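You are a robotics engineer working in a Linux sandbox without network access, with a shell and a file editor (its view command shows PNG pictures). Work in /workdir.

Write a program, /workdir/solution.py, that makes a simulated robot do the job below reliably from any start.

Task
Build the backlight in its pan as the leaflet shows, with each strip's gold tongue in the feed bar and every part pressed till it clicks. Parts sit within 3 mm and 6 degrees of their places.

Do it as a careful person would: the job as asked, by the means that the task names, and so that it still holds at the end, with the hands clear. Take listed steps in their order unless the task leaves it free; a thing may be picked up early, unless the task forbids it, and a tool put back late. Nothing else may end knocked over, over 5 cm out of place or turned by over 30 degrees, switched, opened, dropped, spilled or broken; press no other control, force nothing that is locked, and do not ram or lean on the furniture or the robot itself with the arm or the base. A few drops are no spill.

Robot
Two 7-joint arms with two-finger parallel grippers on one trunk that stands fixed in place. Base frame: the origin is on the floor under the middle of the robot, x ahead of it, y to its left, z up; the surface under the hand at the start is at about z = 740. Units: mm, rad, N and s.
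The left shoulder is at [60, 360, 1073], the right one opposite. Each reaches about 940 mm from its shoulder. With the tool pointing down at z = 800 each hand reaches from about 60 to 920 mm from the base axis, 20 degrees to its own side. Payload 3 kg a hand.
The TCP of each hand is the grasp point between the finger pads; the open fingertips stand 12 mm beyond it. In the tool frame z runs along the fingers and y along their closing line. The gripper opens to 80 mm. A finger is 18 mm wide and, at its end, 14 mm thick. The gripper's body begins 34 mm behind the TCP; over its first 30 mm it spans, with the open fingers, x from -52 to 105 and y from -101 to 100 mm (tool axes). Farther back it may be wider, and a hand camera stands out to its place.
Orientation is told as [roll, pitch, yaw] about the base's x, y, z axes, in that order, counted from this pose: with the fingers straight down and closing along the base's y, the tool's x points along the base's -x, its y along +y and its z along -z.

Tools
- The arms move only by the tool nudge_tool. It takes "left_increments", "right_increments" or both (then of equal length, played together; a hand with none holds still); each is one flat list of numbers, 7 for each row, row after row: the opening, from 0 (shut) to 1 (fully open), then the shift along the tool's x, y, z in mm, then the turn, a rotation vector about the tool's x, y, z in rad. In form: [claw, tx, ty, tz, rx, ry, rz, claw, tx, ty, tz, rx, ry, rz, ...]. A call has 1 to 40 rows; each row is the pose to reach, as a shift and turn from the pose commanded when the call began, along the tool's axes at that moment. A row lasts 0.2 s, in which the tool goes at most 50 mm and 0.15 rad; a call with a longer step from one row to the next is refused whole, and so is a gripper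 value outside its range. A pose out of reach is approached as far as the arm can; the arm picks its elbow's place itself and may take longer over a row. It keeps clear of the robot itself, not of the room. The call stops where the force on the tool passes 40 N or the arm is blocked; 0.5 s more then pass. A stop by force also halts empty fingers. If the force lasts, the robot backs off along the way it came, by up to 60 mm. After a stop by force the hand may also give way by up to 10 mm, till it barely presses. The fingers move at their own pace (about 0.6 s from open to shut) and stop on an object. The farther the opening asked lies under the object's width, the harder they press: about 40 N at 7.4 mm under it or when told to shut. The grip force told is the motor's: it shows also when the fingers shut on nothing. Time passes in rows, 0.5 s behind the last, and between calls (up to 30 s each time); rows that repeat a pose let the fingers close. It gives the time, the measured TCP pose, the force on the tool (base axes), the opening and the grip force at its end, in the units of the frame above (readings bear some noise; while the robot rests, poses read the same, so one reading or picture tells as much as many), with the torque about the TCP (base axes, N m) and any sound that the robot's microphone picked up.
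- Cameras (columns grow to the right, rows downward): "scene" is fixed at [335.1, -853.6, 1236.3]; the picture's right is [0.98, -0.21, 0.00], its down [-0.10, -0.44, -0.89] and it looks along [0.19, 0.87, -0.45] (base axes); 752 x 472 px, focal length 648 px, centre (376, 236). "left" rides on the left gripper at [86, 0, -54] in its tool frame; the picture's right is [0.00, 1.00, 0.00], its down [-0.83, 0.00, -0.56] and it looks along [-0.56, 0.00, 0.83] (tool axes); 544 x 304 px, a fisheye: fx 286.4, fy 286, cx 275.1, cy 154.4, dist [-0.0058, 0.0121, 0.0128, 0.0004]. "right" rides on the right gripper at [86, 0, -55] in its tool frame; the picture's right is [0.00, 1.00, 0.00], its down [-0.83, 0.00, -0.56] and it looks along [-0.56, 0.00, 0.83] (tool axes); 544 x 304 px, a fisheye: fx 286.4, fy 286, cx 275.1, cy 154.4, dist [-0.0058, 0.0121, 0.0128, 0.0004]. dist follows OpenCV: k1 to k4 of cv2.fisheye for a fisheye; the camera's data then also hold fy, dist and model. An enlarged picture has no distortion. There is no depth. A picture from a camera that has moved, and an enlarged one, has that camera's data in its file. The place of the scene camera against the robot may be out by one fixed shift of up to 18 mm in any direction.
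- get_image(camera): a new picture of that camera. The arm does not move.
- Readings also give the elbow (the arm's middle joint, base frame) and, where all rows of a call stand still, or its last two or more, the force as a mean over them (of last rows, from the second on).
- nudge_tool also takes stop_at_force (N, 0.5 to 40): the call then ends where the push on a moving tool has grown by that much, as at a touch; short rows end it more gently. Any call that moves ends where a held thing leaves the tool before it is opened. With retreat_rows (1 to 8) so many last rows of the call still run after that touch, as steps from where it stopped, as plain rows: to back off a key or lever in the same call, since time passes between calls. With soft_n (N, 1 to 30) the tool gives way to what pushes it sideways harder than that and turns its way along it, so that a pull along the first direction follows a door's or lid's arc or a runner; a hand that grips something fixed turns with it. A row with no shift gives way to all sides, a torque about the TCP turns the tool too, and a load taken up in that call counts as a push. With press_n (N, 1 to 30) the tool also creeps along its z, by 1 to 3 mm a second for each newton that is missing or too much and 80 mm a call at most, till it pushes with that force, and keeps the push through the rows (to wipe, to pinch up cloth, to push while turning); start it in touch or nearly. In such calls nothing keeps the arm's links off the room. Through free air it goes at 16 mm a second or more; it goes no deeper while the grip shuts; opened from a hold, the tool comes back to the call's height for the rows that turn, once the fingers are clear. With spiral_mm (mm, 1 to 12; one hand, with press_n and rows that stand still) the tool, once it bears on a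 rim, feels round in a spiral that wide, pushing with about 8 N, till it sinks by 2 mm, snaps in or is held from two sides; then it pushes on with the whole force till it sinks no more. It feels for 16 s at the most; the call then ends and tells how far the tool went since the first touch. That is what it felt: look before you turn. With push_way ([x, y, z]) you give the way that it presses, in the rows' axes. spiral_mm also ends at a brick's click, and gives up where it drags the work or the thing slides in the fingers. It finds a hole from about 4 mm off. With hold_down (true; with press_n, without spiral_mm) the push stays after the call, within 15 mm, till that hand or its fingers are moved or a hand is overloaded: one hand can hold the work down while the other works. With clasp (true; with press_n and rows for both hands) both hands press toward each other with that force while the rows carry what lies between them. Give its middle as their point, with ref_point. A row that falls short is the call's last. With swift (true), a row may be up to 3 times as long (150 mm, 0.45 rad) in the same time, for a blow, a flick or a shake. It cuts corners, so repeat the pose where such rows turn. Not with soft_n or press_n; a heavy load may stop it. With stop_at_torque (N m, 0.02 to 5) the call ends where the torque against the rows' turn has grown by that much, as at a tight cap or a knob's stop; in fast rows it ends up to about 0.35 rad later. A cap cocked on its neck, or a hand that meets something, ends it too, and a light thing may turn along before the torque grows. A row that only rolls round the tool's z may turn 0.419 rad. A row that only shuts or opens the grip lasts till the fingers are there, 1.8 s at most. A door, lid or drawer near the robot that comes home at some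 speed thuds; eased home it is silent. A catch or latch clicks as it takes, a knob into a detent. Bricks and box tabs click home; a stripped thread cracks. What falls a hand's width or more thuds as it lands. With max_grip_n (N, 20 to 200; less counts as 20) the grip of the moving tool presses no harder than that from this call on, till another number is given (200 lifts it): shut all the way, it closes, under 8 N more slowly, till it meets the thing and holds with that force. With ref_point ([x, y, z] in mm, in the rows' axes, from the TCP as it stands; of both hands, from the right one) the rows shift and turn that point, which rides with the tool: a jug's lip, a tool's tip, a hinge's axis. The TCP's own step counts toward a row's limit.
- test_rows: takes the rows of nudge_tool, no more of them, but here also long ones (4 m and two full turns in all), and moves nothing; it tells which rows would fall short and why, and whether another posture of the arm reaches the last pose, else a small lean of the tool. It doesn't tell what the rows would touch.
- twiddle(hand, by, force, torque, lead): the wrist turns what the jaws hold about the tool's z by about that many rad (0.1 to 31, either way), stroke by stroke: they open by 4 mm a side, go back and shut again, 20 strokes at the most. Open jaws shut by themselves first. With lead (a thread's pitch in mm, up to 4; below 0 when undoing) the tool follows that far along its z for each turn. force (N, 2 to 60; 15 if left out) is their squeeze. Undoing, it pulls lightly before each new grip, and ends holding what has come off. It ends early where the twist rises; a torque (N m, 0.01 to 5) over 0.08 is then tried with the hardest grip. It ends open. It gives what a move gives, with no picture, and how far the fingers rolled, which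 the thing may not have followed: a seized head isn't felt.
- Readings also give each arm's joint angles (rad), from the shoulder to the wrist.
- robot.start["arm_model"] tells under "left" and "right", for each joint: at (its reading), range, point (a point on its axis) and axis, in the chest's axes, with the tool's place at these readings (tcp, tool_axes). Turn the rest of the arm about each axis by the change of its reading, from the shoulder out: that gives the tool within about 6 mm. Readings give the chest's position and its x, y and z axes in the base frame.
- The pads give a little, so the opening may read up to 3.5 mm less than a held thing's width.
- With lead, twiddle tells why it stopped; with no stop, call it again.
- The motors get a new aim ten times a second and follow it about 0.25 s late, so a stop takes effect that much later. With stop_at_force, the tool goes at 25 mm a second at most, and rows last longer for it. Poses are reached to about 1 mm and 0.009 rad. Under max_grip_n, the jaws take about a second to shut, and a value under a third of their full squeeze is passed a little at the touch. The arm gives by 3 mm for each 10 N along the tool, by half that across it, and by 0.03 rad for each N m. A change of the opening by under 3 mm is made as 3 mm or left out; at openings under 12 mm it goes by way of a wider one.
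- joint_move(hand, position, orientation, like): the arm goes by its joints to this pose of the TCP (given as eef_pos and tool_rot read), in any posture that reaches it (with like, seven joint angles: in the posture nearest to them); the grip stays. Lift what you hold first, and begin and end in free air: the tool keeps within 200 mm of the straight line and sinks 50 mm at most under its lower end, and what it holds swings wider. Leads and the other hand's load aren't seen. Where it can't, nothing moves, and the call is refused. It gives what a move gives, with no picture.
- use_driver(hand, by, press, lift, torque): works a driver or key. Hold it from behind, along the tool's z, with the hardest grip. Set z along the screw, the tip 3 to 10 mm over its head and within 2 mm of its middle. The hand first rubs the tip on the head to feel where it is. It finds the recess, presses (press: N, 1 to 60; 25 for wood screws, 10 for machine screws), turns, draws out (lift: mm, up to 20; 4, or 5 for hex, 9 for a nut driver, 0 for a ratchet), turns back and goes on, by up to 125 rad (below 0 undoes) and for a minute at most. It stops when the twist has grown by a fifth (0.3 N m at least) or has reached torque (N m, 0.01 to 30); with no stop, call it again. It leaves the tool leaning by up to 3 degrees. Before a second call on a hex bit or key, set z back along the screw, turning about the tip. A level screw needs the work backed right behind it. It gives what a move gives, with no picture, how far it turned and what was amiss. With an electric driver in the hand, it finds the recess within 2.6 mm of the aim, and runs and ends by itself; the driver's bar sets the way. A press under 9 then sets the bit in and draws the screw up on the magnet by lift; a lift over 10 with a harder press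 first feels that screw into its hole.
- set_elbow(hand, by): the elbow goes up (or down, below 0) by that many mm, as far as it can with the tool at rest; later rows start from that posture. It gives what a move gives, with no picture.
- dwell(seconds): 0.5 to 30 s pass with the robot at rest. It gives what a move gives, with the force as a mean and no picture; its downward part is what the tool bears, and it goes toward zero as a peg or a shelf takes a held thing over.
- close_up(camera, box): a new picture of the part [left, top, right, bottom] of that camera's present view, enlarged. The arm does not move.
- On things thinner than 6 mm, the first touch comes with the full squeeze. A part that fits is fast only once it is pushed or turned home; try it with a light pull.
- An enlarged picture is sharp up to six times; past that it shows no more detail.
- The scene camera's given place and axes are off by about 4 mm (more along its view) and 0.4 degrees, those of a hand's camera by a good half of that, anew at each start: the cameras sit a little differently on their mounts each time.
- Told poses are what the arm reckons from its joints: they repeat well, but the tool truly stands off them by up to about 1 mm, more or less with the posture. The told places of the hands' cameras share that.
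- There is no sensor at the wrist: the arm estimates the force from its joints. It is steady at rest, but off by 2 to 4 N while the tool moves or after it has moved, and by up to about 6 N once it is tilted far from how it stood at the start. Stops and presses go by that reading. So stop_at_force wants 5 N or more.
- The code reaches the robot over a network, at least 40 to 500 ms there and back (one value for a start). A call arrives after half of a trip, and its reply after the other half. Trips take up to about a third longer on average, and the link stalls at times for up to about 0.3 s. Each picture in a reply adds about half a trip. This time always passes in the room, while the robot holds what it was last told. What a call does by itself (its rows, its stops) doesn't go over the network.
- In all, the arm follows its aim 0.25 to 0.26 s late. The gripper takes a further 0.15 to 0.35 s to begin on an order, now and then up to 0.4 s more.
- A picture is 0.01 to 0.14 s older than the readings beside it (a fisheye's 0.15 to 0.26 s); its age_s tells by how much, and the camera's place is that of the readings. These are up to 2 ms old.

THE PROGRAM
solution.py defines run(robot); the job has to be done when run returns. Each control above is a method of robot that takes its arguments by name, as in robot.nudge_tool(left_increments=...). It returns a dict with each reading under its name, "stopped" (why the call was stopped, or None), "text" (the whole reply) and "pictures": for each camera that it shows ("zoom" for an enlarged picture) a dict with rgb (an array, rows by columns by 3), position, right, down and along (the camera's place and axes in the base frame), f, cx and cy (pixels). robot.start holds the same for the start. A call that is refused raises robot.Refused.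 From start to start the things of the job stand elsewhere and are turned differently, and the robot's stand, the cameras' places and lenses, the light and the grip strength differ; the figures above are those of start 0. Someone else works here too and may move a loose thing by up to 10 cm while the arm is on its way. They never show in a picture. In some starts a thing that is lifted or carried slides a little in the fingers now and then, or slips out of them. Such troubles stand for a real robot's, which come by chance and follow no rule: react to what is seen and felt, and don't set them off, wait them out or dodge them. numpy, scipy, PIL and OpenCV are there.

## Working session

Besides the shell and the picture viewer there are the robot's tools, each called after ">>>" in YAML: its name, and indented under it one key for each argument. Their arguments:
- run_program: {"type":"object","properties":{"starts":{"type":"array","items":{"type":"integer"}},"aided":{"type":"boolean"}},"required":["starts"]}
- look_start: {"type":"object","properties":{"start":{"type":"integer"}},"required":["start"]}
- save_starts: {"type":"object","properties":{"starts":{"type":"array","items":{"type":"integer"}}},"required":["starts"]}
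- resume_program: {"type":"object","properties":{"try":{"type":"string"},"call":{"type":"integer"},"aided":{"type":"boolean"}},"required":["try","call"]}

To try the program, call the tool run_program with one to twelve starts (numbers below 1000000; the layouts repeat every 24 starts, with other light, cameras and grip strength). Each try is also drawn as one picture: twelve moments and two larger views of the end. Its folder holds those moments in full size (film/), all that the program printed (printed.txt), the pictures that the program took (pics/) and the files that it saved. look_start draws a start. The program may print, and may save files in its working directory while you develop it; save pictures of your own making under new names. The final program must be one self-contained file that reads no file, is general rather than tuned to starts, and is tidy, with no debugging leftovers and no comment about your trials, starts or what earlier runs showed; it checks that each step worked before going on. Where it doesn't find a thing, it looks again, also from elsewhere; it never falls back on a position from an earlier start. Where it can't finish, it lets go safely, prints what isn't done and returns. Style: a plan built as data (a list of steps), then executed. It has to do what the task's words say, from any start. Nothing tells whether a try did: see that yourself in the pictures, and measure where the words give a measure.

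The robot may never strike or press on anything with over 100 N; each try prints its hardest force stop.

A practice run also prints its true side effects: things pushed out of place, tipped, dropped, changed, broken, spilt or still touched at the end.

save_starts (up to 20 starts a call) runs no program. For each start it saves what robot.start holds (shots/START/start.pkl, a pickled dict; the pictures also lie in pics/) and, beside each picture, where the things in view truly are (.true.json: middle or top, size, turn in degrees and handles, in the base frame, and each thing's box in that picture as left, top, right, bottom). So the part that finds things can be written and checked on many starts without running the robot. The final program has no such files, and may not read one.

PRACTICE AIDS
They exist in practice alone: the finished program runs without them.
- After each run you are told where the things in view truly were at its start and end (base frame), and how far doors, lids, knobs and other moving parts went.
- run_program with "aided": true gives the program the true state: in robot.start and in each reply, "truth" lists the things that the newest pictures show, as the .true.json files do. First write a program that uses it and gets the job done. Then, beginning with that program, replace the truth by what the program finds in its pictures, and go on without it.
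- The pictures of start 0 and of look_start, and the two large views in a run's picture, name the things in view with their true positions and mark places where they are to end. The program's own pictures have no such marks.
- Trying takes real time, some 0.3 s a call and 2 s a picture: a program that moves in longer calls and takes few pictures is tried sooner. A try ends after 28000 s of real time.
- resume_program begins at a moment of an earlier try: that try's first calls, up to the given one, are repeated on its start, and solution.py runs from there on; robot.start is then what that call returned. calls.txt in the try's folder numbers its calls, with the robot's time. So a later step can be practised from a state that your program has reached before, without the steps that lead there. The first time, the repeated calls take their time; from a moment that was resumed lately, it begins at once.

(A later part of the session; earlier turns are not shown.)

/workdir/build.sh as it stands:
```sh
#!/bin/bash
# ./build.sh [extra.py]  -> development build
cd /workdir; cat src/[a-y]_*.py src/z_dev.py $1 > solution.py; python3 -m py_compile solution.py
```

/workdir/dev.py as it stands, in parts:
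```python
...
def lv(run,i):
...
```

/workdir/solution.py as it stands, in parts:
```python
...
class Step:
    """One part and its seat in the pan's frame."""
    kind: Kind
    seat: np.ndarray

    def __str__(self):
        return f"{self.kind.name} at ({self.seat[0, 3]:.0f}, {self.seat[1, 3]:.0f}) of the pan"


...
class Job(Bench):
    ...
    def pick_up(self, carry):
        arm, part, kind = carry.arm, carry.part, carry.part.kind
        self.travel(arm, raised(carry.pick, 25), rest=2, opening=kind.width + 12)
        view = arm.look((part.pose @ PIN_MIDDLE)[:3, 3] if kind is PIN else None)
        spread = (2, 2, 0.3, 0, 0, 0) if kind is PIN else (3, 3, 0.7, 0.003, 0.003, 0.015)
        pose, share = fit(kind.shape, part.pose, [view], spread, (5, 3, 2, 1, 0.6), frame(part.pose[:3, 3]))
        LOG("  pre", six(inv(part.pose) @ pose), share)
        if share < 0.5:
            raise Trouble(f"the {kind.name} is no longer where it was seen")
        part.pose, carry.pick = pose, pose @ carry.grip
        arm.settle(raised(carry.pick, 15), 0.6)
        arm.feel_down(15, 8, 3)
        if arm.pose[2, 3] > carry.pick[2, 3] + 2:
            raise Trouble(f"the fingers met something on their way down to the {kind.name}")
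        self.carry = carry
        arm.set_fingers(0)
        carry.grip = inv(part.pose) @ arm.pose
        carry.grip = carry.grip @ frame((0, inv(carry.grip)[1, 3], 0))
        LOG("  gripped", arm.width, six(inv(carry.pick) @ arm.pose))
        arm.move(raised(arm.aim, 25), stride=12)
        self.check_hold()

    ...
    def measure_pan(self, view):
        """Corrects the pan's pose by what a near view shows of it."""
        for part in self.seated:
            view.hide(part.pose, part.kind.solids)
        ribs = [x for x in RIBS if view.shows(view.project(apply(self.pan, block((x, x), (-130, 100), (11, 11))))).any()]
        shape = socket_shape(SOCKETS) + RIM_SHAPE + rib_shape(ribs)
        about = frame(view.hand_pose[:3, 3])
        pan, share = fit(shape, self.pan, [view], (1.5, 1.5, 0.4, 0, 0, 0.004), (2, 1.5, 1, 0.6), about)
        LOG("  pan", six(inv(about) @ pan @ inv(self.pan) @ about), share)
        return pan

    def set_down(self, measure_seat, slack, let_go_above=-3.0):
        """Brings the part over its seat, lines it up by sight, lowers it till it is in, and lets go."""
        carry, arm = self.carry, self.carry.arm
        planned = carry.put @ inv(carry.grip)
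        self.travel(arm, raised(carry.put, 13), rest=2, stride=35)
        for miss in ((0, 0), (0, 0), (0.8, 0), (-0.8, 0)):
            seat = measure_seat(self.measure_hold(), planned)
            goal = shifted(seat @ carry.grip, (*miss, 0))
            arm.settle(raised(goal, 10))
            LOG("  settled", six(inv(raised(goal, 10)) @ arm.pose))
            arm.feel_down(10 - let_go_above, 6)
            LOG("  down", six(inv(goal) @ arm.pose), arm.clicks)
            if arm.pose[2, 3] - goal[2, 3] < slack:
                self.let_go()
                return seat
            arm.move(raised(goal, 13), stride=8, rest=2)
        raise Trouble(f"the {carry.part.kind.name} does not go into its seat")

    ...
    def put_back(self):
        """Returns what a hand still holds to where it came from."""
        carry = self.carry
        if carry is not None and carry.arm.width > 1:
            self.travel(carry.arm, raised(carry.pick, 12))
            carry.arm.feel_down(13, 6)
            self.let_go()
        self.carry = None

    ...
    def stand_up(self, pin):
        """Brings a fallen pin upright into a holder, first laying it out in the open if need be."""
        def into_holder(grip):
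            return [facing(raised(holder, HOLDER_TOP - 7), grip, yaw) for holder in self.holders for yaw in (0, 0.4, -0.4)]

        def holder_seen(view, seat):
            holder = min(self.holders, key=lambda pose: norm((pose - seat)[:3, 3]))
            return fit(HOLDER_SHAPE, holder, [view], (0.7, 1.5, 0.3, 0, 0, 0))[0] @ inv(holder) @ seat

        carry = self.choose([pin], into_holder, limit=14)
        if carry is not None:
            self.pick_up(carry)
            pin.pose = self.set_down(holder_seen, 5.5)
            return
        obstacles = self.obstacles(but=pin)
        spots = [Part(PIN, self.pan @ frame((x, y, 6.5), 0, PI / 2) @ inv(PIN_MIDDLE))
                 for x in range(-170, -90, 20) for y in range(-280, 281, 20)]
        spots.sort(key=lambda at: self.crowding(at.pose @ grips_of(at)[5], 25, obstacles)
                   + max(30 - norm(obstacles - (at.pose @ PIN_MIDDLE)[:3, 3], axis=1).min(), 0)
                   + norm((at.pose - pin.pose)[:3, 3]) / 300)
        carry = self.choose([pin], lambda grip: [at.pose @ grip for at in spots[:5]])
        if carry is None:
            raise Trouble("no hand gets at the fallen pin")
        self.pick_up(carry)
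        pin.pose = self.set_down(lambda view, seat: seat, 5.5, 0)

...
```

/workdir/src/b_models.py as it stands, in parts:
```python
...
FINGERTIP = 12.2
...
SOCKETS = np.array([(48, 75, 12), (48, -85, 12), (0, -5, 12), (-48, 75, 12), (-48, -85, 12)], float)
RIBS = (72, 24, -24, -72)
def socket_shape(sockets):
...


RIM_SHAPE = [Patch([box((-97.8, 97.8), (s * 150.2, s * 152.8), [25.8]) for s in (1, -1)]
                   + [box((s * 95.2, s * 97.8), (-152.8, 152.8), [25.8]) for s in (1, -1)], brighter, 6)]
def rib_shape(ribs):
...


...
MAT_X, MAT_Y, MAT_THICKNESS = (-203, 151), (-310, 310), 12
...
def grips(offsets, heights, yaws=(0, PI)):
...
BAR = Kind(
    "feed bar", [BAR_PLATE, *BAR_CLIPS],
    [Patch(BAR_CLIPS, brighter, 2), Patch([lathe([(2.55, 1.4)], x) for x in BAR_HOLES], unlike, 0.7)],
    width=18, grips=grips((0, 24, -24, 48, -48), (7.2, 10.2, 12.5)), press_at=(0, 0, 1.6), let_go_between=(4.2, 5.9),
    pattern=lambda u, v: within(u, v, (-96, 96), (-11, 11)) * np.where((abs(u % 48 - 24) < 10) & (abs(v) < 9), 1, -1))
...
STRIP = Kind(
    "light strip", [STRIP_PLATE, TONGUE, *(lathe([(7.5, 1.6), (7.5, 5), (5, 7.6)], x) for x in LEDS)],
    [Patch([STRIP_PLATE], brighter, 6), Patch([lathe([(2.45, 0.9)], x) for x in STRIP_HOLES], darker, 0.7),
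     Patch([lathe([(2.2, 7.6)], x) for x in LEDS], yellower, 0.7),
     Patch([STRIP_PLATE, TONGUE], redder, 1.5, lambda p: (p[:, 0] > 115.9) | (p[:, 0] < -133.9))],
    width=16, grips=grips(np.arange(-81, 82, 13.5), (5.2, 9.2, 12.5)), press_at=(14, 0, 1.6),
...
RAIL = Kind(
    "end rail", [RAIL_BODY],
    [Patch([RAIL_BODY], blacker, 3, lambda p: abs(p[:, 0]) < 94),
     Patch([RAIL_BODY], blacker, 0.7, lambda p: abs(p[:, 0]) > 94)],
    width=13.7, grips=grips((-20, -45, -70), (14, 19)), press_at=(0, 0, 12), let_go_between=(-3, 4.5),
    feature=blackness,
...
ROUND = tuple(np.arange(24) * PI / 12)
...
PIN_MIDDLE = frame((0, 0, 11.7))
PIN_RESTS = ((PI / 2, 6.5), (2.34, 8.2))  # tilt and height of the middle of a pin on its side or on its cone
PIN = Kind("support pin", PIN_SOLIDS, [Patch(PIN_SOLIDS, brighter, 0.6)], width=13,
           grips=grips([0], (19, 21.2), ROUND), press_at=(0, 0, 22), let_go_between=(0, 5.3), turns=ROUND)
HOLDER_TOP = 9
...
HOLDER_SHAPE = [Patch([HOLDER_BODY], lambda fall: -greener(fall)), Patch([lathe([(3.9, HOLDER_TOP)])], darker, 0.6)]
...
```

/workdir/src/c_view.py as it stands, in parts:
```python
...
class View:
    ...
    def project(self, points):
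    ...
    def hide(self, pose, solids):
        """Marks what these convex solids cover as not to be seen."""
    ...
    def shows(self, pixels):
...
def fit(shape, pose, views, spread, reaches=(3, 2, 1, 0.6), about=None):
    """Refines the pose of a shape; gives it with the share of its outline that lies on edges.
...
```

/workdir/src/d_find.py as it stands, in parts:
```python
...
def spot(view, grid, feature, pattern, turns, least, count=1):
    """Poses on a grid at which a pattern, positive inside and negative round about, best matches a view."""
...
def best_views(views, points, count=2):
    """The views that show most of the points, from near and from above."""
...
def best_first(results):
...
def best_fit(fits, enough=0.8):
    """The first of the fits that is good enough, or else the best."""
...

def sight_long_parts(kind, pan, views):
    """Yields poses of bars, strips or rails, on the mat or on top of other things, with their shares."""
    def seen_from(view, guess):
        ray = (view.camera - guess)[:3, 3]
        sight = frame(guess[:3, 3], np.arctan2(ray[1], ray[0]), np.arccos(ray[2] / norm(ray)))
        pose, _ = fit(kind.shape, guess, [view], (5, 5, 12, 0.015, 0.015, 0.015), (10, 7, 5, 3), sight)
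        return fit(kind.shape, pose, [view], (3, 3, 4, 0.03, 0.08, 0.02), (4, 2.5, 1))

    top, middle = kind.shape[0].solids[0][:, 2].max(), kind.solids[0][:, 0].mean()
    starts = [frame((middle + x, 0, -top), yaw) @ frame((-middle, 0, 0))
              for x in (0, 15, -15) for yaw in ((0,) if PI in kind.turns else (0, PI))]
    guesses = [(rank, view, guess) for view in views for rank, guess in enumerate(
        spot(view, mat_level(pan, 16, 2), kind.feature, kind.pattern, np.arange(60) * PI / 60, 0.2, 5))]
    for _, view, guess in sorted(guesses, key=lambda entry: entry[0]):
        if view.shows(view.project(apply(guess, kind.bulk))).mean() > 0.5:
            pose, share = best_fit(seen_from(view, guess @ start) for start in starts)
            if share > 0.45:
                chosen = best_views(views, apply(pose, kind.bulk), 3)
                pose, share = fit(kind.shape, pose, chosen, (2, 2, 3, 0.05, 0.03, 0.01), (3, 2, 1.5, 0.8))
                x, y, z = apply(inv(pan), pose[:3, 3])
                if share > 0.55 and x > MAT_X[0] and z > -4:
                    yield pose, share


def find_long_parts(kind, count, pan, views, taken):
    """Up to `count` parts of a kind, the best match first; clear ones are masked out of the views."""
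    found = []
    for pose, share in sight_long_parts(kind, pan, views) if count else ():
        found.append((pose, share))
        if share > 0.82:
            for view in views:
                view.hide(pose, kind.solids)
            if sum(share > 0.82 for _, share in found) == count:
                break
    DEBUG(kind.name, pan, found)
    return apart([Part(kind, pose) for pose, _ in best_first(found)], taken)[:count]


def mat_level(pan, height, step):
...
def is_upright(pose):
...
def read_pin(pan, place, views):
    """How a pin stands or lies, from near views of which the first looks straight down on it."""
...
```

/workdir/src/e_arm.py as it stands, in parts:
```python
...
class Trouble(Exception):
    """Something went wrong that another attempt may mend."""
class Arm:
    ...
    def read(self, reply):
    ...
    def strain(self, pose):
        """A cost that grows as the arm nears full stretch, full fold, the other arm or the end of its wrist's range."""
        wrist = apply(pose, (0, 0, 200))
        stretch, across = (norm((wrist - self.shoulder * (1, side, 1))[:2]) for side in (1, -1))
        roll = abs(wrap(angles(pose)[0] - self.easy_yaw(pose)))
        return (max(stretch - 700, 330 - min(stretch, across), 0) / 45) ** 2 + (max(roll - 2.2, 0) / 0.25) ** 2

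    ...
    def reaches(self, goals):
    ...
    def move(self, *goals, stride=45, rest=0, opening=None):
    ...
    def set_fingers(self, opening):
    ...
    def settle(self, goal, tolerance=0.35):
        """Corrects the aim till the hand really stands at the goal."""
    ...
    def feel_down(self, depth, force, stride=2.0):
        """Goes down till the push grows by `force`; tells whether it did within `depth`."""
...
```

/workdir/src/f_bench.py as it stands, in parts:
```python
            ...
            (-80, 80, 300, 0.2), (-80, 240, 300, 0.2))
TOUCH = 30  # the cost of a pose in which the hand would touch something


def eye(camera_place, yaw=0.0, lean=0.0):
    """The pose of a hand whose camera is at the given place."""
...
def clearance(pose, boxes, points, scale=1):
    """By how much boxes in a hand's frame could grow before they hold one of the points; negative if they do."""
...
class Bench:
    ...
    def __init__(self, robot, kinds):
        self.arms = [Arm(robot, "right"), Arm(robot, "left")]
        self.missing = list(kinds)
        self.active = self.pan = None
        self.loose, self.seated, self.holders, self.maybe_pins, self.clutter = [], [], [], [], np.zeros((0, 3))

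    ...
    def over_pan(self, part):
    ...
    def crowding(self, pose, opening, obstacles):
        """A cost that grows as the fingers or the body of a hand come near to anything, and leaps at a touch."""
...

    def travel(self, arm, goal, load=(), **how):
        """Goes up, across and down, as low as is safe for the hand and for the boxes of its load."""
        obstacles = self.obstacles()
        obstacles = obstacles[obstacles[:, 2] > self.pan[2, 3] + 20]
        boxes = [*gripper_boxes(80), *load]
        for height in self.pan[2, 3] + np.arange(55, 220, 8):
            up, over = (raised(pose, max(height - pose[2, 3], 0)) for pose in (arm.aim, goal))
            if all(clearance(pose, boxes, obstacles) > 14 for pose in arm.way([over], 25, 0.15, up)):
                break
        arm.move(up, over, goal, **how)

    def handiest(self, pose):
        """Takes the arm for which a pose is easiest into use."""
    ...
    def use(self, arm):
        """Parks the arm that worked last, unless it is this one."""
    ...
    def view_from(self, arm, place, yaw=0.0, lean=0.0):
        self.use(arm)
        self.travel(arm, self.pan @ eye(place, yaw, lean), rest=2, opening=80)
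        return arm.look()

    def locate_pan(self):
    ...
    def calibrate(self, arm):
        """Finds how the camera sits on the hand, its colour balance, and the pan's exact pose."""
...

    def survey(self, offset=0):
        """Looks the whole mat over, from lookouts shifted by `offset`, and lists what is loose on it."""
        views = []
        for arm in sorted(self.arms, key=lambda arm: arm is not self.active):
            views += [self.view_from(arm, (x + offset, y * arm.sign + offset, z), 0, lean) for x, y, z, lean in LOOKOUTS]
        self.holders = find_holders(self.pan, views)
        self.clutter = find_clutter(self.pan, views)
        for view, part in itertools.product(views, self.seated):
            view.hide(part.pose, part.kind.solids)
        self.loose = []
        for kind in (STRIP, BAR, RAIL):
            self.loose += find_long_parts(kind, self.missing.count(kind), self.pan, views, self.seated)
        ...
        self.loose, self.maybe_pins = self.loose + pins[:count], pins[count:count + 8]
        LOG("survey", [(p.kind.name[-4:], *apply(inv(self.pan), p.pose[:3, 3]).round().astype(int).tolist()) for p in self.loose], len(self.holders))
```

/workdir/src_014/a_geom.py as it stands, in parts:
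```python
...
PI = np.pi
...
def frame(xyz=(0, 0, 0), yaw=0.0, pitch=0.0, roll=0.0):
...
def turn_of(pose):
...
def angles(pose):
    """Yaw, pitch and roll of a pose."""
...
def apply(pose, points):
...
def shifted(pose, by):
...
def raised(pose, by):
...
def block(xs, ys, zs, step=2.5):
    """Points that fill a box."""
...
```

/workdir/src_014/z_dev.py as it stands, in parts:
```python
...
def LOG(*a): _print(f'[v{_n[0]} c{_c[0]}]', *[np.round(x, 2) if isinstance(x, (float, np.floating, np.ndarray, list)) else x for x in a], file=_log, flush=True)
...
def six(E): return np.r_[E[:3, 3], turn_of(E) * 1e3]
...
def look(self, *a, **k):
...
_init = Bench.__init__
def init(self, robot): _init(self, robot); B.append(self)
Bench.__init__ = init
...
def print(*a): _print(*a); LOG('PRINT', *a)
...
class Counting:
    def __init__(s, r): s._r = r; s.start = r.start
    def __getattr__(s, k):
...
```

```bash
cd /workdir && cat > src/g_job.py <<'E'
# ---------------------------------------------------------------- the steps

@dataclass(eq=False)
class Step:
    """One part and its seat in the pan's frame."""
    kind: Kind
    seat: np.ndarray

    def __str__(self):
        return f"{self.kind.name} at ({self.seat[0, 3]:.0f}, {self.seat[1, 3]:.0f}) of the pan"


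PLAN = [Step(BAR, frame((0, 126, 7.9))),
        *(Step(STRIP, frame((x, -2, 11.5), PI / 2)) for x in RIBS),
        *(Step(PIN, frame(socket - (0, 0, 7.2))) for socket in SOCKETS),
        *(Step(RAIL, frame((0, y, 18))) for y in (151.5, -151.5))]


@dataclass(eq=False)
class Carry:
    """A part on its way: the hand's pose in the part's frame, and the pose that the part is to get."""
    arm: Arm
    part: Part
    grip: np.ndarray
    goal: np.ndarray

    @property
    def pick(self):
        return self.part.pose @ self.grip

    @property
    def put(self):
        return self.goal @ self.grip

    @property
    def load(self):
        """The box round the part in the hand's frame."""
        bulk = apply(inv(self.grip), self.part.kind.bulk)
        return np.c_[bulk.min(0), bulk.max(0)]


def span(kind, grip):
    """How wide a part is between the fingers."""
    return np.ptp(apply(inv(grip), kind.bulk)[:, 1])


def grips_of(part):
    """The poses, in the part's frame, in which a hand can take it, with a cost for the less firm ones."""
    if part.kind is not PIN or is_upright(part.pose):
        pad = frame((0, 0, -8))
        return [(raised(grip @ pad @ frame(pitch=lean) @ inv(pad), 4 * abs(lean)),
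                 abs(grip[0, 3]) / 40 + (grip - part.kind.grips[0])[2, 3] / 1.5)
                for grip in part.kind.grips for lean in (0, -0.3)]
    middle = part.pose @ PIN_MIDDLE
    heading = np.arctan2(middle[1, 2], middle[0, 2])
    room = middle[2, 3] - part.bulk[:, 2].min() - 1
    found = []
    for yaw, lean in [*itertools.product((0, PI), (-0.4, -0.25, 0.4, 0.6, 0.75)), *((yaw, 0) for yaw in ROUND)]:
        x = 4.5 * np.sin(2 * lean)
        z = (room - (9 - abs(x)) * abs(np.sin(lean))) / np.cos(lean) - FINGERTIP
        found.append((inv(part.pose) @ frame(middle[:3, 3], heading + yaw, lean) @ frame((-x, 0, -z)),
                      4 * abs(np.sin(yaw)) + 4 * abs(np.sin(2 * yaw))))
    return found


def seats_for(kind, seat, grip):
    """The poses in which a part fits a seat."""
    if kind is PIN:
        return [seat @ frame(yaw=-angles(grip)[0])]
    return [seat @ frame(yaw=turn) for turn in kind.turns]


def holder_seats(holders, grip):
    """Poses of a pin with its stem in a holder; the tilted ones spare the hand some lean and right themselves."""
    yaw, lean, roll = angles(grip)
    lean = np.copysign(np.arccos(grip[2, 2]), lean)
    if abs(np.sin(roll)) > 0.05 or abs(lean) > 1.45:
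        return []
    return [holder @ frame((0, 0, HOLDER_TOP - 4.8 + 5.4 * tilt), turn, -np.sign(lean) * tilt) @ frame((0, 0, -2.2), -yaw)
            for holder in holders for turn in ROUND[::2] for tilt in (0, 0.2, 0.4) if abs(lean) - tilt < 1]


class Job(Bench):
    def __init__(self, robot, plan):
        super().__init__(robot, [step.kind for step in plan])
        self.carry = None
        self.tried = []

    def choose(self, parts, goals_for, limit=np.inf):
        """The easiest way to take one of the parts and bring it to one of the poses `goals_for(grip)`."""
        def effort(pose):
            yaw, lean, _ = angles(pose)
            return 0.2 * abs(yaw) + 3 * abs(lean) + np.array([arm.strain(pose) for arm in self.arms])

        options = []
        for part in parts:
            obstacles = self.obstacles(but=part)
            for grip, cost in grips_of(part):
                pick, width = part.pose @ grip, span(part.kind, grip)
                cost += 8 * sum(norm((pick - other)[:3, 3]) < 10 and norm(turn_of(inv(pick) @ other)) < 0.2
                                for other in self.tried)
                cost += effort(pick) + self.crowding(pick, width + PLAY, obstacles)
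                for goal in goals_for(grip) if min(cost) < limit else ():
                    put = raised(goal @ grip, max(part.kind.let_go_between))
                    costs = cost + effort(put) + self.crowding(put, width, obstacles) + norm((pick - put)[:3, 3]) / 500
                    options += [(total + 0.3 * (arm is not self.active), Carry(arm, part, grip, goal))
                                for total, arm in zip(costs, self.arms) if total < limit]
        options.sort(key=lambda option: option[0])
        for _ in range(30):
            if not options:
                break
            cost, carry = options.pop(0)
            self.use(carry.arm)
            LOG("  option", cost, carry.arm.side, carry.grip[[0, 2], 3], *[np.r_[(inv(self.pan) @ p)[:3, 3], angles(p)[:2]] for p in (carry.pick, carry.put)])
            there = [raised(carry.pick, 50), carry.pick]
            if carry.arm.reaches(there + [raised(carry.put, 50), carry.put]):
                return carry
            if not carry.arm.reaches(there):
                options = [(c, other) for c, other in options if other.arm is not carry.arm or other.grip is not carry.grip]
        return None

    def inspect_pin(self, pin):
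        """Looks at a pin from near; if there is none, the next likely place takes its turn."""
        place = (pin.pose @ PIN_MIDDLE)[:3, 3]
        poses = [eye(place + (-12, 0, 135), lean=0.3), eye(place + (-105, 0, 115))]
        arm = self.handiest(poses[0])
        views = []
        for pose in poses:
            self.travel(arm, pose, rest=2, opening=60)
            views.append(arm.look(place, 35))
            for part in self.seated:
                views[-1].hide(part.pose, part.kind.solids)
        pin.pose = read_pin(self.pan, place, views)
        if pin.pose is None:
            self.loose.remove(pin)
            self.loose, self.maybe_pins = self.loose + self.maybe_pins[:1], self.maybe_pins[1:]
        return pin.pose is not None

    def pick_up(self, carry):
        """Checks by sight that the part is still there, feels down round it, grips it and lifts it."""
        arm, part, kind = carry.arm, carry.part, carry.part.kind
        self.travel(arm, raised(carry.pick, 28), rest=2, opening=span(kind, carry.grip) + PLAY)
        view = arm.look((part.pose @ PIN_MIDDLE)[:3, 3] if kind is PIN else None)
        spread = (2, 2, 0.3, 0, 0, 0) if kind is PIN else (3, 3, 1, 0.003, 0.005, 0.015)
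        pose, share = fit(kind.shape, part.pose, [view], spread, (5, 3, 2, 1, 0.6), frame(part.pose[:3, 3]))
        LOG("  pre", six(inv(part.pose) @ pose), share)
        if share < 0.45:
            raise Trouble(f"the {kind.name} is no longer where it was seen")
        part.pose = pose
        self.tried.append(carry.pick)
        arm.settle(raised(carry.pick, 18), 0.6)
        if arm.feel_down(18, 7, 3):
            LOG("  met", arm.pose[2, 3] - carry.pick[2, 3])
            if clearance(arm.pose, [((-9, 9), (-20, 20), (0.8 - FINGERTIP, 40))], part.bulk) > 0:
                raise Trouble(f"the fingers met something on their way down to the {kind.name}")
            arm.move(raised(arm.aim, 0.7))
        carry.grip = inv(part.pose) @ arm.pose
        carry.grip = carry.grip @ frame((0, carry.load[1].mean(), 0))
        self.carry = carry
        arm.set_fingers(0)
        LOG("  gripped", arm.width, six(inv(carry.pick) @ arm.pose))
        self.check_hold()
        arm.move(raised(arm.aim, 25), stride=12)

    def check_hold(self):
        carry = self.carry
        if not carry.part.kind.width - 4 < carry.arm.width < span(carry.part.kind, carry.grip) + 2:
            raise Trouble(f"the {carry.part.kind.name} is not rightly in the fingers")

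    def measure_hold(self):
        """Sees how the part sits in the fingers, slid or not; gives the view with the part masked out."""
        self.check_hold()
        carry, arm, kind = self.carry, self.carry.arm, self.carry.part.kind
        pads, pose = arm.pose @ frame((0, 0, -8)), arm.pose @ inv(carry.grip)
        view = arm.look(pose[:3, 3] if kind is PIN else None, 28)
        shape = [replace(patch, cue=unlike) for patch in kind.shape] if kind is PIN else kind.shape
        spread = (1.5, 0.3, 1, 0.01, 0.06, 0) if kind is PIN else (4, 0.3, 2, 0.005, 0.04, 0.015)
        slides = [frame((x, 0, z), pitch=pitch * spread[4]) for x in (0, 5, -5) for pitch in (0, 2, -2, 5, -5) for z in (0, -3, -6)]
        found, share = best_fit((fit(shape, pads @ slide @ inv(pads) @ pose, [view], spread, (4, 3, 2, 1, 0.6), pads)
                                 for slide in slides), 0.65 if kind is BAR else 0.8)
        LOG("  hold", six(inv(arm.pose) @ found @ carry.grip), share)
        if share < 0.4:
            raise Trouble(f"the {kind.name} is not rightly in the fingers")
        carry.grip = inv(found) @ arm.pose
        view.hide(found, kind.solids)
        return view

    def measure_pan(self, view):
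        """Corrects the pan's pose by what a near view shows of it."""
        for part in self.seated:
            view.hide(part.pose, part.kind.solids)
        ribs = [x for x in RIBS if view.shows(view.project(apply(self.pan, block((x, x), (-130, 100), (11, 11))))).any()]
        shape = socket_shape(SOCKETS) + RIM_SHAPE + rib_shape(ribs)
        about = frame(view.hand_pose[:3, 3])
        pan, share = fit(shape, self.pan, [view], (1.5, 1.5, 0.4, 0, 0, 0.004), (2, 1.5, 1, 0.6), about)
        LOG("  pan", six(inv(about) @ pan @ inv(self.pan) @ about), share)
        return pan

    def bring(self, height):
        self.travel(self.carry.arm, raised(self.carry.put, height), [self.carry.load], rest=2, stride=35)

    def set_down(self, measure_seat):
        """Brings the part over its seat, lines it up by sight, lowers it till it is in, and lets go."""
        carry, arm = self.carry, self.carry.arm
        lowest, highest = carry.part.kind.let_go_between
        self.bring(15)
        for miss in ((0, 0), (0, 0), (0.8, 0), (-0.8, 0), (0, 1), (0, -1)):
            seat = measure_seat(self.measure_hold())
            goal = shifted(seat @ carry.grip, (*miss, 0))
            arm.settle(raised(goal, 10))
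            LOG("  settled", six(inv(raised(goal, 10)) @ arm.pose))
            arm.feel_down(10 - lowest, 6)
            LOG("  down", six(inv(goal) @ arm.pose), arm.clicks)
            if arm.pose[2, 3] - goal[2, 3] < highest:
                carry.part.pose = seat
                self.let_go()
                return
            arm.move(raised(goal, 13), stride=8, rest=2)
        raise Trouble(f"the {carry.part.kind.name} does not go into its seat")

    def lay_down(self):
        """Brings the part to its goal, lowers it till it bears, and lets go."""
        self.bring(12)
        self.carry.arm.feel_down(12.5, 6)
        self.carry.part.pose = self.carry.goal
        self.let_go()

    def let_go(self):
        arm, kind = self.carry.arm, self.carry.part.kind
        self.carry = None
        arm.set_fingers(max(kind.width, arm.width + 1) + 3)
        arm.move(raised(arm.aim, 24), stride=8)

    def put_back(self):
        """Returns what a hand still holds to where it came from."""
        carry = self.carry
        if carry is not None and carry.arm.width > 1:
            if norm((carry.arm.pose - carry.pick)[:3, 3]) < 3:
                self.let_go()
            else:
                carry.goal = carry.part.pose
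                self.lay_down()
        self.carry = None

    def clicks(self):
        return sum(arm.clicks for arm in self.arms)

    def press_home(self, part, yaw, clicks):
        """Presses on a part with the shut fingertips, harder each time, till more than `clicks` have been heard."""
        over = frame(apply(part.pose, part.kind.press_at) + (0, 0, 8 + FINGERTIP), yaw)
        arm = self.handiest(over)
        self.travel(arm, raised(over, 12), opening=0, rest=2)
        arm.move(over, stride=15, rest=1)
        for force in (24, 30, 35):
            arm.feel_down(22, force, 0.8)
            height = arm.pose[2, 3] - over[2, 3] + 8
            LOG("  press", force, height, arm.clicks)
            arm.move(over, stride=10)
            if self.clicks() > clicks and abs(height) < 3.5:
                return
        raise Trouble(f"the {part.kind.name} did not click home")

    def stand_up(self, pin):
        """Brings a fallen pin upright into a holder or, where a hand cannot, lays it out in the open."""
        def seat_seen(view):
            holder = min(self.holders, key=lambda pose: norm((pose - carry.goal)[:3, 3]))
            return fit(HOLDER_SHAPE, holder, [view], (0.4, 1, 0.2, 0, 0, 0), (2, 1, 0.6))[0] @ inv(holder) @ carry.goal

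        others = cKDTree(np.vstack([self.obstacles()[:1]] + [part.bulk for part in self.loose if part is not pin]))
        empty = [pose for pose in self.holders if others.query(raised(pose, HOLDER_TOP)[:3, 3])[0] > 12]
        carry = self.choose([pin], functools.partial(holder_seats, empty), TOUCH)
        if carry is not None:
            self.pick_up(carry)
            self.set_down(seat_seen)
            return
        obstacles = self.obstacles(but=pin)
        spots = [self.pan @ frame((x, y, 6.5), heading) for x in range(-175, -120, 15) for y in range(-280, 281, 15)
                 for heading in (0, PI / 2, -PI / 2)]
        spots.sort(key=lambda at: self.crowding(at @ frame(pitch=0.75) @ frame((-4.5, 0, 9)), 40, obstacles)
                   + max(30 - norm(obstacles - at[:3, 3], axis=1).min(), 0) / 3 + norm((at - pin.pose)[:3, 3]) / 500)
        carry = self.choose([pin], lambda grip: [at @ frame(pitch=PI / 2) @ inv(PIN_MIDDLE) for at in spots[:6]])
        if carry is None:
            raise Trouble("no hand gets at the fallen pin")
        self.pick_up(carry)
        self.lay_down()

    def standing_pin(self):
        """A pin that stands, seen from near. Pins in the pan come first, other fallen ones last."""
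        for _ in range(16):
            if not self.parts(PIN):
                break
            pin = max(self.parts(PIN), key=lambda pin: (self.over_pan(pin), is_upright(pin.pose)))
            due = self.over_pan(pin) or not is_upright(pin.pose) or len(self.parts(PIN)) == 1
            if self.inspect_pin(pin):
                if is_upright(pin.pose):
                    return [pin]
                if due:
                    self.stand_up(pin)
        return []

    def next_parts(self, kind):
        """The parts to choose from: what lies in the pan or on top of others has to go first."""
        if kind is PIN:
            return self.standing_pin()
        ranks = {part: part.bulk[:, 2].mean() + 12 * self.over_pan(part) for part in self.parts(kind)}
        return [part for part, rank in ranks.items() if rank > max(ranks.values()) - 4]

    def install(self, step):
        parts = self.next_parts(step.kind)
        if not parts:
            raise Trouble(f"no {step.kind.name} is to be seen")
        carry = self.choose(parts, functools.partial(seats_for, step.kind, self.pan @ step.seat))
        if carry is None:
            raise Trouble(f"no hand gets the {step.kind.name} to its seat")
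        self.pick_up(carry)
        clicks = self.clicks()
        self.set_down(lambda view: self.measure_pan(view) @ inv(self.pan) @ carry.goal)
        self.press_home(carry.part, angles(carry.put)[0], clicks)
        self.loose.remove(carry.part)
        self.seated.append(carry.part)
        self.missing.remove(step.kind)
        self.tried = []

    def achieve(self, step):
        """Tries a step till it is done; after a mishap the hand is emptied and the bench looked over anew."""
        for attempt in range(ATTEMPTS):
            try:
                self.put_back()
                self.get_bearings()
                if attempt or not self.loose:
                    self.survey(offset=(0, 0, 20, -20)[attempt % 4])
                self.install(step)
                return True
            except self.mishaps as mishap:
                print(f"{step}: {mishap}")
        return False

    def retire(self):
        """Lets go and takes the hands clear."""
        for action in (self.put_back, self.put_back, *[functools.partial(self.use, None)] * 2):
            try:
                action()
            except self.mishaps as mishap:
                print(mishap)


E
cat > src/h_run.py <<'E'
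def run(robot):
    job = Job(robot, PLAN)
    undone = list(itertools.dropwhile(job.achieve, PLAN))
    job.retire()
    print("Not done: " + "; ".join(map(str, undone)) if undone else "Every part has clicked home.")
E
python3 - <<'E'
p='/workdir/src/f_bench.py'; s=open(p).read()
s=s.replace('''would touch something
''','''would touch something
PLAY = 8  # how much wider than a part the fingers are opened to take it
ATTEMPTS = 6
''')
s=s.replace('''        self.missing = list(kinds)
''','''        self.mishaps = (Trouble, robot.Refused)
        self.missing, self.uncalibrated = list(kinds), list(self.arms)
''')
s=s.replace('''    def survey(''','''    def get_bearings(self):
        if self.pan is None:
            self.locate_pan()
        while self.uncalibrated:
            self.calibrate(self.uncalibrated[0])
            self.uncalibrated.pop(0)

    def survey(''')
open(p,'w').write(s)
p='/workdir/src/z_dev.py'; s=open(p).read()
s=s.replace("def init(self, robot): _init(self, robot)","def init(self, *a): _init(self, *a)").replace("s.start = r.start","s.start = r.start; s.Refused = r.Refused")
s+='''_install = Job.install
def install(self, step): LOG(str(step)); _install(self, step)
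Job.install = install
'''
open(p,'w').write(s)
E
./build.sh
```

```text
(no output)
```

```bash
cd /workdir && python3 - <<'E'
p='src/g_job.py'; s=open(p).read()
s=s.replace('''    lean = np.copysign(np.arccos(grip[2, 2]), lean)
    if abs(np.sin(roll)) > 0.05 or abs(lean) > 1.45:
        return []
''','''    tilts = [tilt for tilt in (0.1, 0.25, 0.4) if abs(lean) - tilt < 1 and abs(roll) < 0.05]
''').replace("for tilt in (0, 0.2, 0.4) if abs(lean) - tilt < 1]","for tilt in tilts]")
s=s.replace('''                    put = raised(goal @ grip, max(part.kind.let_go_between))
                    costs = cost + effort(put) + self.crowding(put, width, obstacles) + norm((pick - put)[:3, 3]) / 500
''','''                    put = raised(goal @ grip, max(part.kind.let_go_between[0], 1.5))
                    costs = cost + effort(put) + self.crowding(put, width, obstacles) + 4 * np.arccos(min(goal[2, 2], 1))
                    costs += norm((pick - put)[:3, 3]) / 500
''')
s=s.replace('''        others = cKDTree(np.vstack([self.obstacles()[:1]] + [part.bulk for part in self.loose if part is not pin]))
        empty = [pose for pose in self.holders if others.query(raised(pose, HOLDER_TOP)[:3, 3])[0] > 12]
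''','''        empty = [pose for pose in self.holders if all(norm((part.bulk - pose[:3, 3])[:, :2], axis=1).min() > 12
                                                      for part in self.loose if part is not pin)]
''')
open(p,'w').write(s)
p='src/f_bench.py'; s=open(p).read()
s=s.replace("def travel(self, arm, goal, load=(), **how):","def travel(self, arm, goal, opening=None, load=(), stride=45):")
s=s.replace('''        arm.move(up, over, goal, **how)
''','''        if (opening or 0) > arm.opening and up[2, 3] > arm.aim[2, 3] + 10:
            arm.move(up)
        arm.move(up, over, goal, stride=stride, rest=2, opening=opening)
''').replace("lean), rest=2, opening=80)","lean), opening=80)")
open(p,'w').write(s)
p='src/g_job.py'; s=open(p).read()
s=s.replace("pose, rest=2, opening=60","pose, opening=60").replace("28), rest=2, opening","28), opening").replace("[self.carry.load], rest=2, stride=35","load=[self.carry.load], stride=35").replace("opening=0, rest=2)","opening=0)")
open(p,'w').write(s)
E
sed -i 's/12.5)), press_at/11.7)), press_at/' src/b_models.py; sed -i 's/330 - min(stretch/290 - min(stretch/' src/e_arm.py
cat > t10.py <<'E'
from dev import *
import sys
class Fake:
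    class Refused(Exception): pass
    def __init__(s,n): s.start=pickle.load(open(f'shots/{n}/start.pkl','rb'))
    def test_rows(s,**k): return {'text':'every row is in reach'}
for r in sys.argv[1:]:
    j=Job(Fake(int(r.split('_')[1])%24),PLAN); V=[lv(r,i) for i in range(10,16)]; j.pan=V[0].pan
    it=iter(V+V); j.view_from=lambda *a: next(it); j.travel=lambda *a,**k:None; j.survey()
    for st in PLAN:
        t=time.time(); P=j.parts(PIN)[:1] if st.kind is PIN else j.next_parts(st.kind)
        if st is PLAN[9]:
            for xyz,h,tilt in (((-144.8,-28.5,6.5),.4,PI/2),((-215.5,-225.8,-5.5),2.14,PI/2),((-219.6,-134,-5.5),3.12,PI/2),((-185,-199,8.2),1,2.34),((4,-76,9.5),3.1,PI/2),((50,-67,11),-1.57,2.34)):
                P[0].pose=j.pan@frame(xyz,h,tilt)@inv(PIN_MIDDLE); j.pick_up=j.set_down=lambda *a:None; j.lay_down=lambda:print('   relay',end=' ')
                t=time.time(); j.stand_up(P[0]); print(round(time.time()-t,1))
            j.loose.remove(P[0]); continue
        c=j.choose(P,functools.partial(seats_for,st.kind,j.pan@st.seat)); c.part.pose=c.goal; j.loose.remove(c.part); j.seated.append(c.part)
        if time.time()-t>1.5: print(time.time()-t)
E
export OMP_NUM_THREADS=1 OPENBLAS_NUM_THREADS=1; python3 t10.py 014_0 014_2 | tr -s ' '
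```

```text
Traceback (most recent call last):
  File "/workdir/t10.py", line 9, in <module>
    it=iter(V+V); j.view_from=lambda *a: next(it); j.travel=lambda *a,**k:None; j.survey()
                                                                                ~~~~~~~~^^
  File "<string>", line 928, in survey
  File "/workdir/dev.py", line 22, in LOG
    def LOG(*a): print(*[np.round(x, 2) if isinstance(x, (float, np.floating, np.ndarray, list)) else x for x in a])
                         ~~~~~~~~^^^^^^
numpy._core._exceptions._UFuncNoLoopError: ufunc 'multiply' did not contain a loop with signature matching types (dtype('<U21'), dtype('float64')) -> None
```

```bash
cd /workdir && python3 - <<'E'
p='src/f_bench.py'; s=open(p).read()
a=s.index('        LOG("survey"'); b=s.index('\n',a)
s=s[:a]+'''        LOG("survey", *[p.kind.name[-4:] + "(%.0f,%.0f,%.0f)" % tuple(apply(inv(self.pan), p.pose[:3, 3])) for p in self.loose], len(self.holders))'''+s[b:]
open(p,'w').write(s)
E
export OMP_NUM_THREADS=1 OPENBLAS_NUM_THREADS=1; python3 t10.py 014_0 014_2 | tr -s ' ' | sed -E 's/([0-9]{2})\.[0-9]*/\1/g'
```

```text
survey trip(4,194,12) trip(4,-193,12) trip(4,240,12) trip(4,286,12) bar(-166,130,12) rail(2,-242,0) rail(2,-287,-0) pin(-132,132,0) pin(-122,-43,0) pin(-186,-199,0) pin(-164,-274,0) pin(-189,10,0) 5
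 option 3.97 right [-24 7.2] [-165 105 19 1.57 0. ] [-24 126 15 -0. -0. ]
 option 5.34 right [0. 5.2] [ 3.96 -193 17 -0. 0. ] [72 -2. 16 1.57 -0. ]
 option 2.73 left [27 5.2] [-23 286 17 -0. -0. ] [24 25 16 -1.57 -0. ]
 option 2.38 left [27 5.2] [ 30 240 17 3.14 0. ] [-24 25 16 -1.57 -0. ]
 option 4.01 left [0. 5.2] [ 3.99 194 17 -0. 0. ] [-72 -2. 16 -1.57 -0. ]
 option 0.75 left [ 0. 19] [-132 132 19 0. -0. ] [48 75 23 -0. -0. ]
 option 0.68 right [ 0. 19] [-121 -43 19 0. -0. ] [ 48 -85 23 -0. -0. ]
 option 0.69 right [ 0. 19] [-186 -199 19 0. -0. ] [-0. -5. 23 -0. -0. ]
 option 2.4 right [ 0. 19] [-163 -274 19 -1.57 -0. ] [-48 75 23 -0. -0. ]
 option 6.88 right [-6.7 11] [-144 -28 13 0.4 -0. ] [-175 230 13 -0. -0. ]
 relay 1.1
 option 17 right [-6.7 11] [-215 -225 1.2 -3.1 0. ] [-175 245 13 1.05 -0. ]
 relay 0.8
 option 7.79 right [-9.56 14] [-222 -133 4.06 3.12 0.75] [-170 -127 21 0. -0.42]
0.7
 option 27 right [-3.67 8.15] [-185 -199 13 1.52 -0. ] [-163 275 10 0.68 -0.65]
 relay 0.8
 option 8.53 right [-6.7 11] [ 4. -76 16 -0.04 -0. ] [-145 -265 13 -1.57 0. ]
 relay 0.9
 option 60 right [-4.68 6.54] [ 50 -66 17 1.57 -0.25] [-180 230 11 3.14 0.52]
 relay 0.8
 option 1.33 right [-20 14] [ -18 -241 14 -0. 0.01] [-20 151 32 -0. -0. ]
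 option 0.82 right [-20 14] [ -17 -287 14 -0. 0.01] [ -20 -151 32 -0. -0. ]
survey trip(5,286,12) trip(4,-194,12) trip(5,240,12) trip(4,194,12) bar(-166,130,13) rail(2,-242,-3) rail(81,-279,-0) pin(-134,-55,0) pin(-124,-154,0) pin(-111,-271,0) pin(-220,-134,-18) pin(-196,82,0) 5
 option 3.42 left [0. 7.2] [-166 129 20 -1.57 -0.01] [ 0. 126 15 0. -0. ]
 option 3.94 left [0. 5.2] [ 4.57 285 17 -0. -0. ] [72 -2. 16 -1.57 -0. ]
 option 2.04 right [27 5.2] [ 31 239 17 -0. -0. ] [24 25 16 1.57 -0. ]
 option 2.66 right [-27 5.2] [ -22 -193 17 0. -0. ] [-24 -29 16 1.57 -0. ]
 option 4.53 left [0. 5.2] [ 4.47 193 17 -0. -0. ] [-72 -2. 16 -1.57 -0. ]
 option 0.45 left [ 0. 19] [-133 -55 19 0. -0. ] [48 75 23 0. -0. ]
 option 0.47 left [ 0. 19] [-124 -154 19 0. -0. ] [ 48 -85 23 0. -0. ]
 option 0.93 right [ 0. 19] [-111 -271 19 0.26 -0. ] [ 0. -5. 23 0. -0. ]
 option 1.53 right [ 0. 19] [-220 -134 1.3 0. -0. ] [-48 75 23 0. -0. ]
 option 6.91 right [-6.7 11] [-144 -28 13 0.4 0. ] [-175 245 13 0. -0. ]
 relay 0.6
 option 60 right [-6.7 11] [-215 -225 1.2 1.62 -0. ] [-160 -265 13 1.05 -0. ]
 relay 0.5
 option 16 right [-9.56 14] [-222 -133 4.06 3.12 0.75] [-169 -34 21 0. -0.42]
0.4
 option 56 right [-6.08 6.41] [-184 -198 16 1. 0.6 ] [-130 -270 12 1.57 -0.17]
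 relay 0.5
 option 8.53 right [-6.7 11] [ 4. -76 16 -0.04 0. ] [-130 -265 13 -1.57 0. ]
 relay 0.6
 option 60 right [-4.68 6.54] [ 50 -66 17 1.57 -0.25] [-180 245 11 -3.14 0.52]
 relay 0.5
 option 1.45 right [-20 14] [ 60 -280 14 0.07 0.02] [-20 151 32 0. -0. ]
 option 2.62 right [20 14] [ 21 -241 11 -3.14 0.02] [ -20 -151 32 0. -0. ]
```

```bash
cd /workdir && python3 - <<'E'
p='src/d_find.py'; s=open(p).read()
a=s.index('def sight_long_parts'); b=s.index('def find_long_parts')
s=s[:a]+'''def sight_long_parts(kind, pan, views):
    """Yields poses of bars, strips or rails, on the mat or on top of other things, with their shares."""
    def in_one_view(view, guess):
        ray = (view.camera - guess)[:3, 3]
        sight = frame(guess[:3, 3], np.arctan2(ray[1], ray[0]), np.arccos(ray[2] / norm(ray)))
        pose, _ = fit(kind.shape, guess, [view], (5, 5, 12, 0.015, 0.015, 0.015), (10, 7, 5, 3), sight)
        return fit(kind.shape, pose, [view], (3, 3, 4, 0.03, 0.08, 0.02), (4, 2.5, 1))

    def in_all_views(pose):
        chosen = best_views(views, apply(pose, kind.bulk), 3)
        pose, share = fit(kind.shape, pose, chosen, (2, 2, 3, 0.05, 0.03, 0.01), (3, 2, 1.5, 0.8))
        if pose[2, 3] > pan[2, 3] + 2.5:
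            return pose, share
        return fit(kind.shape, frame((*pose[:2, 3], pan[2, 3]), angles(pose)[0]), chosen, (2, 2, 0, 0, 0, 0.01))

    top, middle = kind.shape[0].solids[0][:, 2].max(), kind.solids[0][:, 0].mean()
    starts = [frame((middle + x, 0, -top), yaw) @ frame((-middle, 0, 0))
              for x in (0, 15, -15) for yaw in ((0,) if PI in kind.turns else (0, PI))]
    guesses = [(rank, view, guess) for view in views for rank, guess in enumerate(
        spot(view, mat_level(pan, 16, 2), kind.feature, kind.pattern, np.arange(60) * PI / 60, 0.2, 5))]
    for _, view, guess in sorted(guesses, key=lambda entry: entry[0]):
        on_mat = apply(inv(pan), guess[:3, 3])[0] > MAT_X[0]
        if on_mat and view.shows(view.project(apply(guess, kind.bulk))).mean() > 0.5:
            pose, share = best_fit(in_one_view(view, guess @ start) for start in starts)
            if share > 0.45:
                yield in_all_views(pose)


'''+s[b:]
s=s.replace("for pose, _ in best_first(found)], taken)","for pose, share in best_first(found) if share > 0.55], taken)")
open(p,'w').write(s)
p='src/g_job.py'; s=open(p).read()
s=s.replace('''                    costs = cost + effort(put) + self.crowding(put, width, obstacles) + 4 * np.arccos(min(goal[2, 2], 1))
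                    costs += norm((pick - put)[:3, 3]) / 500
''','''                    costs = cost + effort(put) + self.crowding(put, width, obstacles)
                    costs += 25 * (1 - goal[2, 2]) + norm((pick - put)[:3, 3]) / 500
''')
s=s.replace('''lambda grip: [at @ frame(pitch=PI / 2) @ inv(PIN_MIDDLE) for at in spots[:6]])''','''lambda grip: [at @ frame((0, 0, height), pitch=tilt) @ inv(PIN_MIDDLE)
                                                 for at in spots[:6] for tilt, height in PIN_RESTS])''')
s=s.replace("frame((x, y, 6.5), heading)","frame((x, y, 0), heading)").replace("at @ frame(pitch=0.75) @ frame((-4.5, 0, 9))","at @ frame((2, 0, 16), pitch=0.75)")
open(p,'w').write(s)
E
export OMP_NUM_THREADS=1 OPENBLAS_NUM_THREADS=1; python3 t10.py 014_2 | tr -s ' ' | sed -E 's/([0-9]{2})\.[0-9]*/\1/g' | sed -n '1p;11,22p'; ./build.sh
```

```text
survey trip(5,286,12) trip(4,-194,12) trip(5,240,12) trip(4,194,12) bar(-166,130,13) rail(2,-242,0) rail(80,-279,0) pin(-134,-55,0) pin(-124,-154,0) pin(-111,-271,0) pin(-220,-134,-18) pin(-196,82,0) 5
 option 25 right [-6.7 11] [-144 -28 13 0.4 0. ] [-175 230 13 0. -0. ]
 relay 0.7
 option 38 right [-6.7 11] [-215 -225 1.2 0.05 0. ] [-160 275 13 -2.09 0. ]
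 relay 0.6
 option 16 right [-9.56 14] [-222 -133 4.06 3.12 0.75] [-169 -34 21 0. -0.42]
0.4
 option 49 right [-3.67 8.15] [-185 -199 13 1.52 0. ] [-163 275 10 0.68 -0.65]
 relay 0.6
 option 27 right [-6.7 11] [ 4. -76 16 3.1 -0. ] [-175 230 13 0. -0. ]
 relay 0.8
 option 79 right [-4.68 6.54] [ 50 -66 17 1.57 -0.25] [-180 230 11 -3.14 0.52]
 relay 0.7
```

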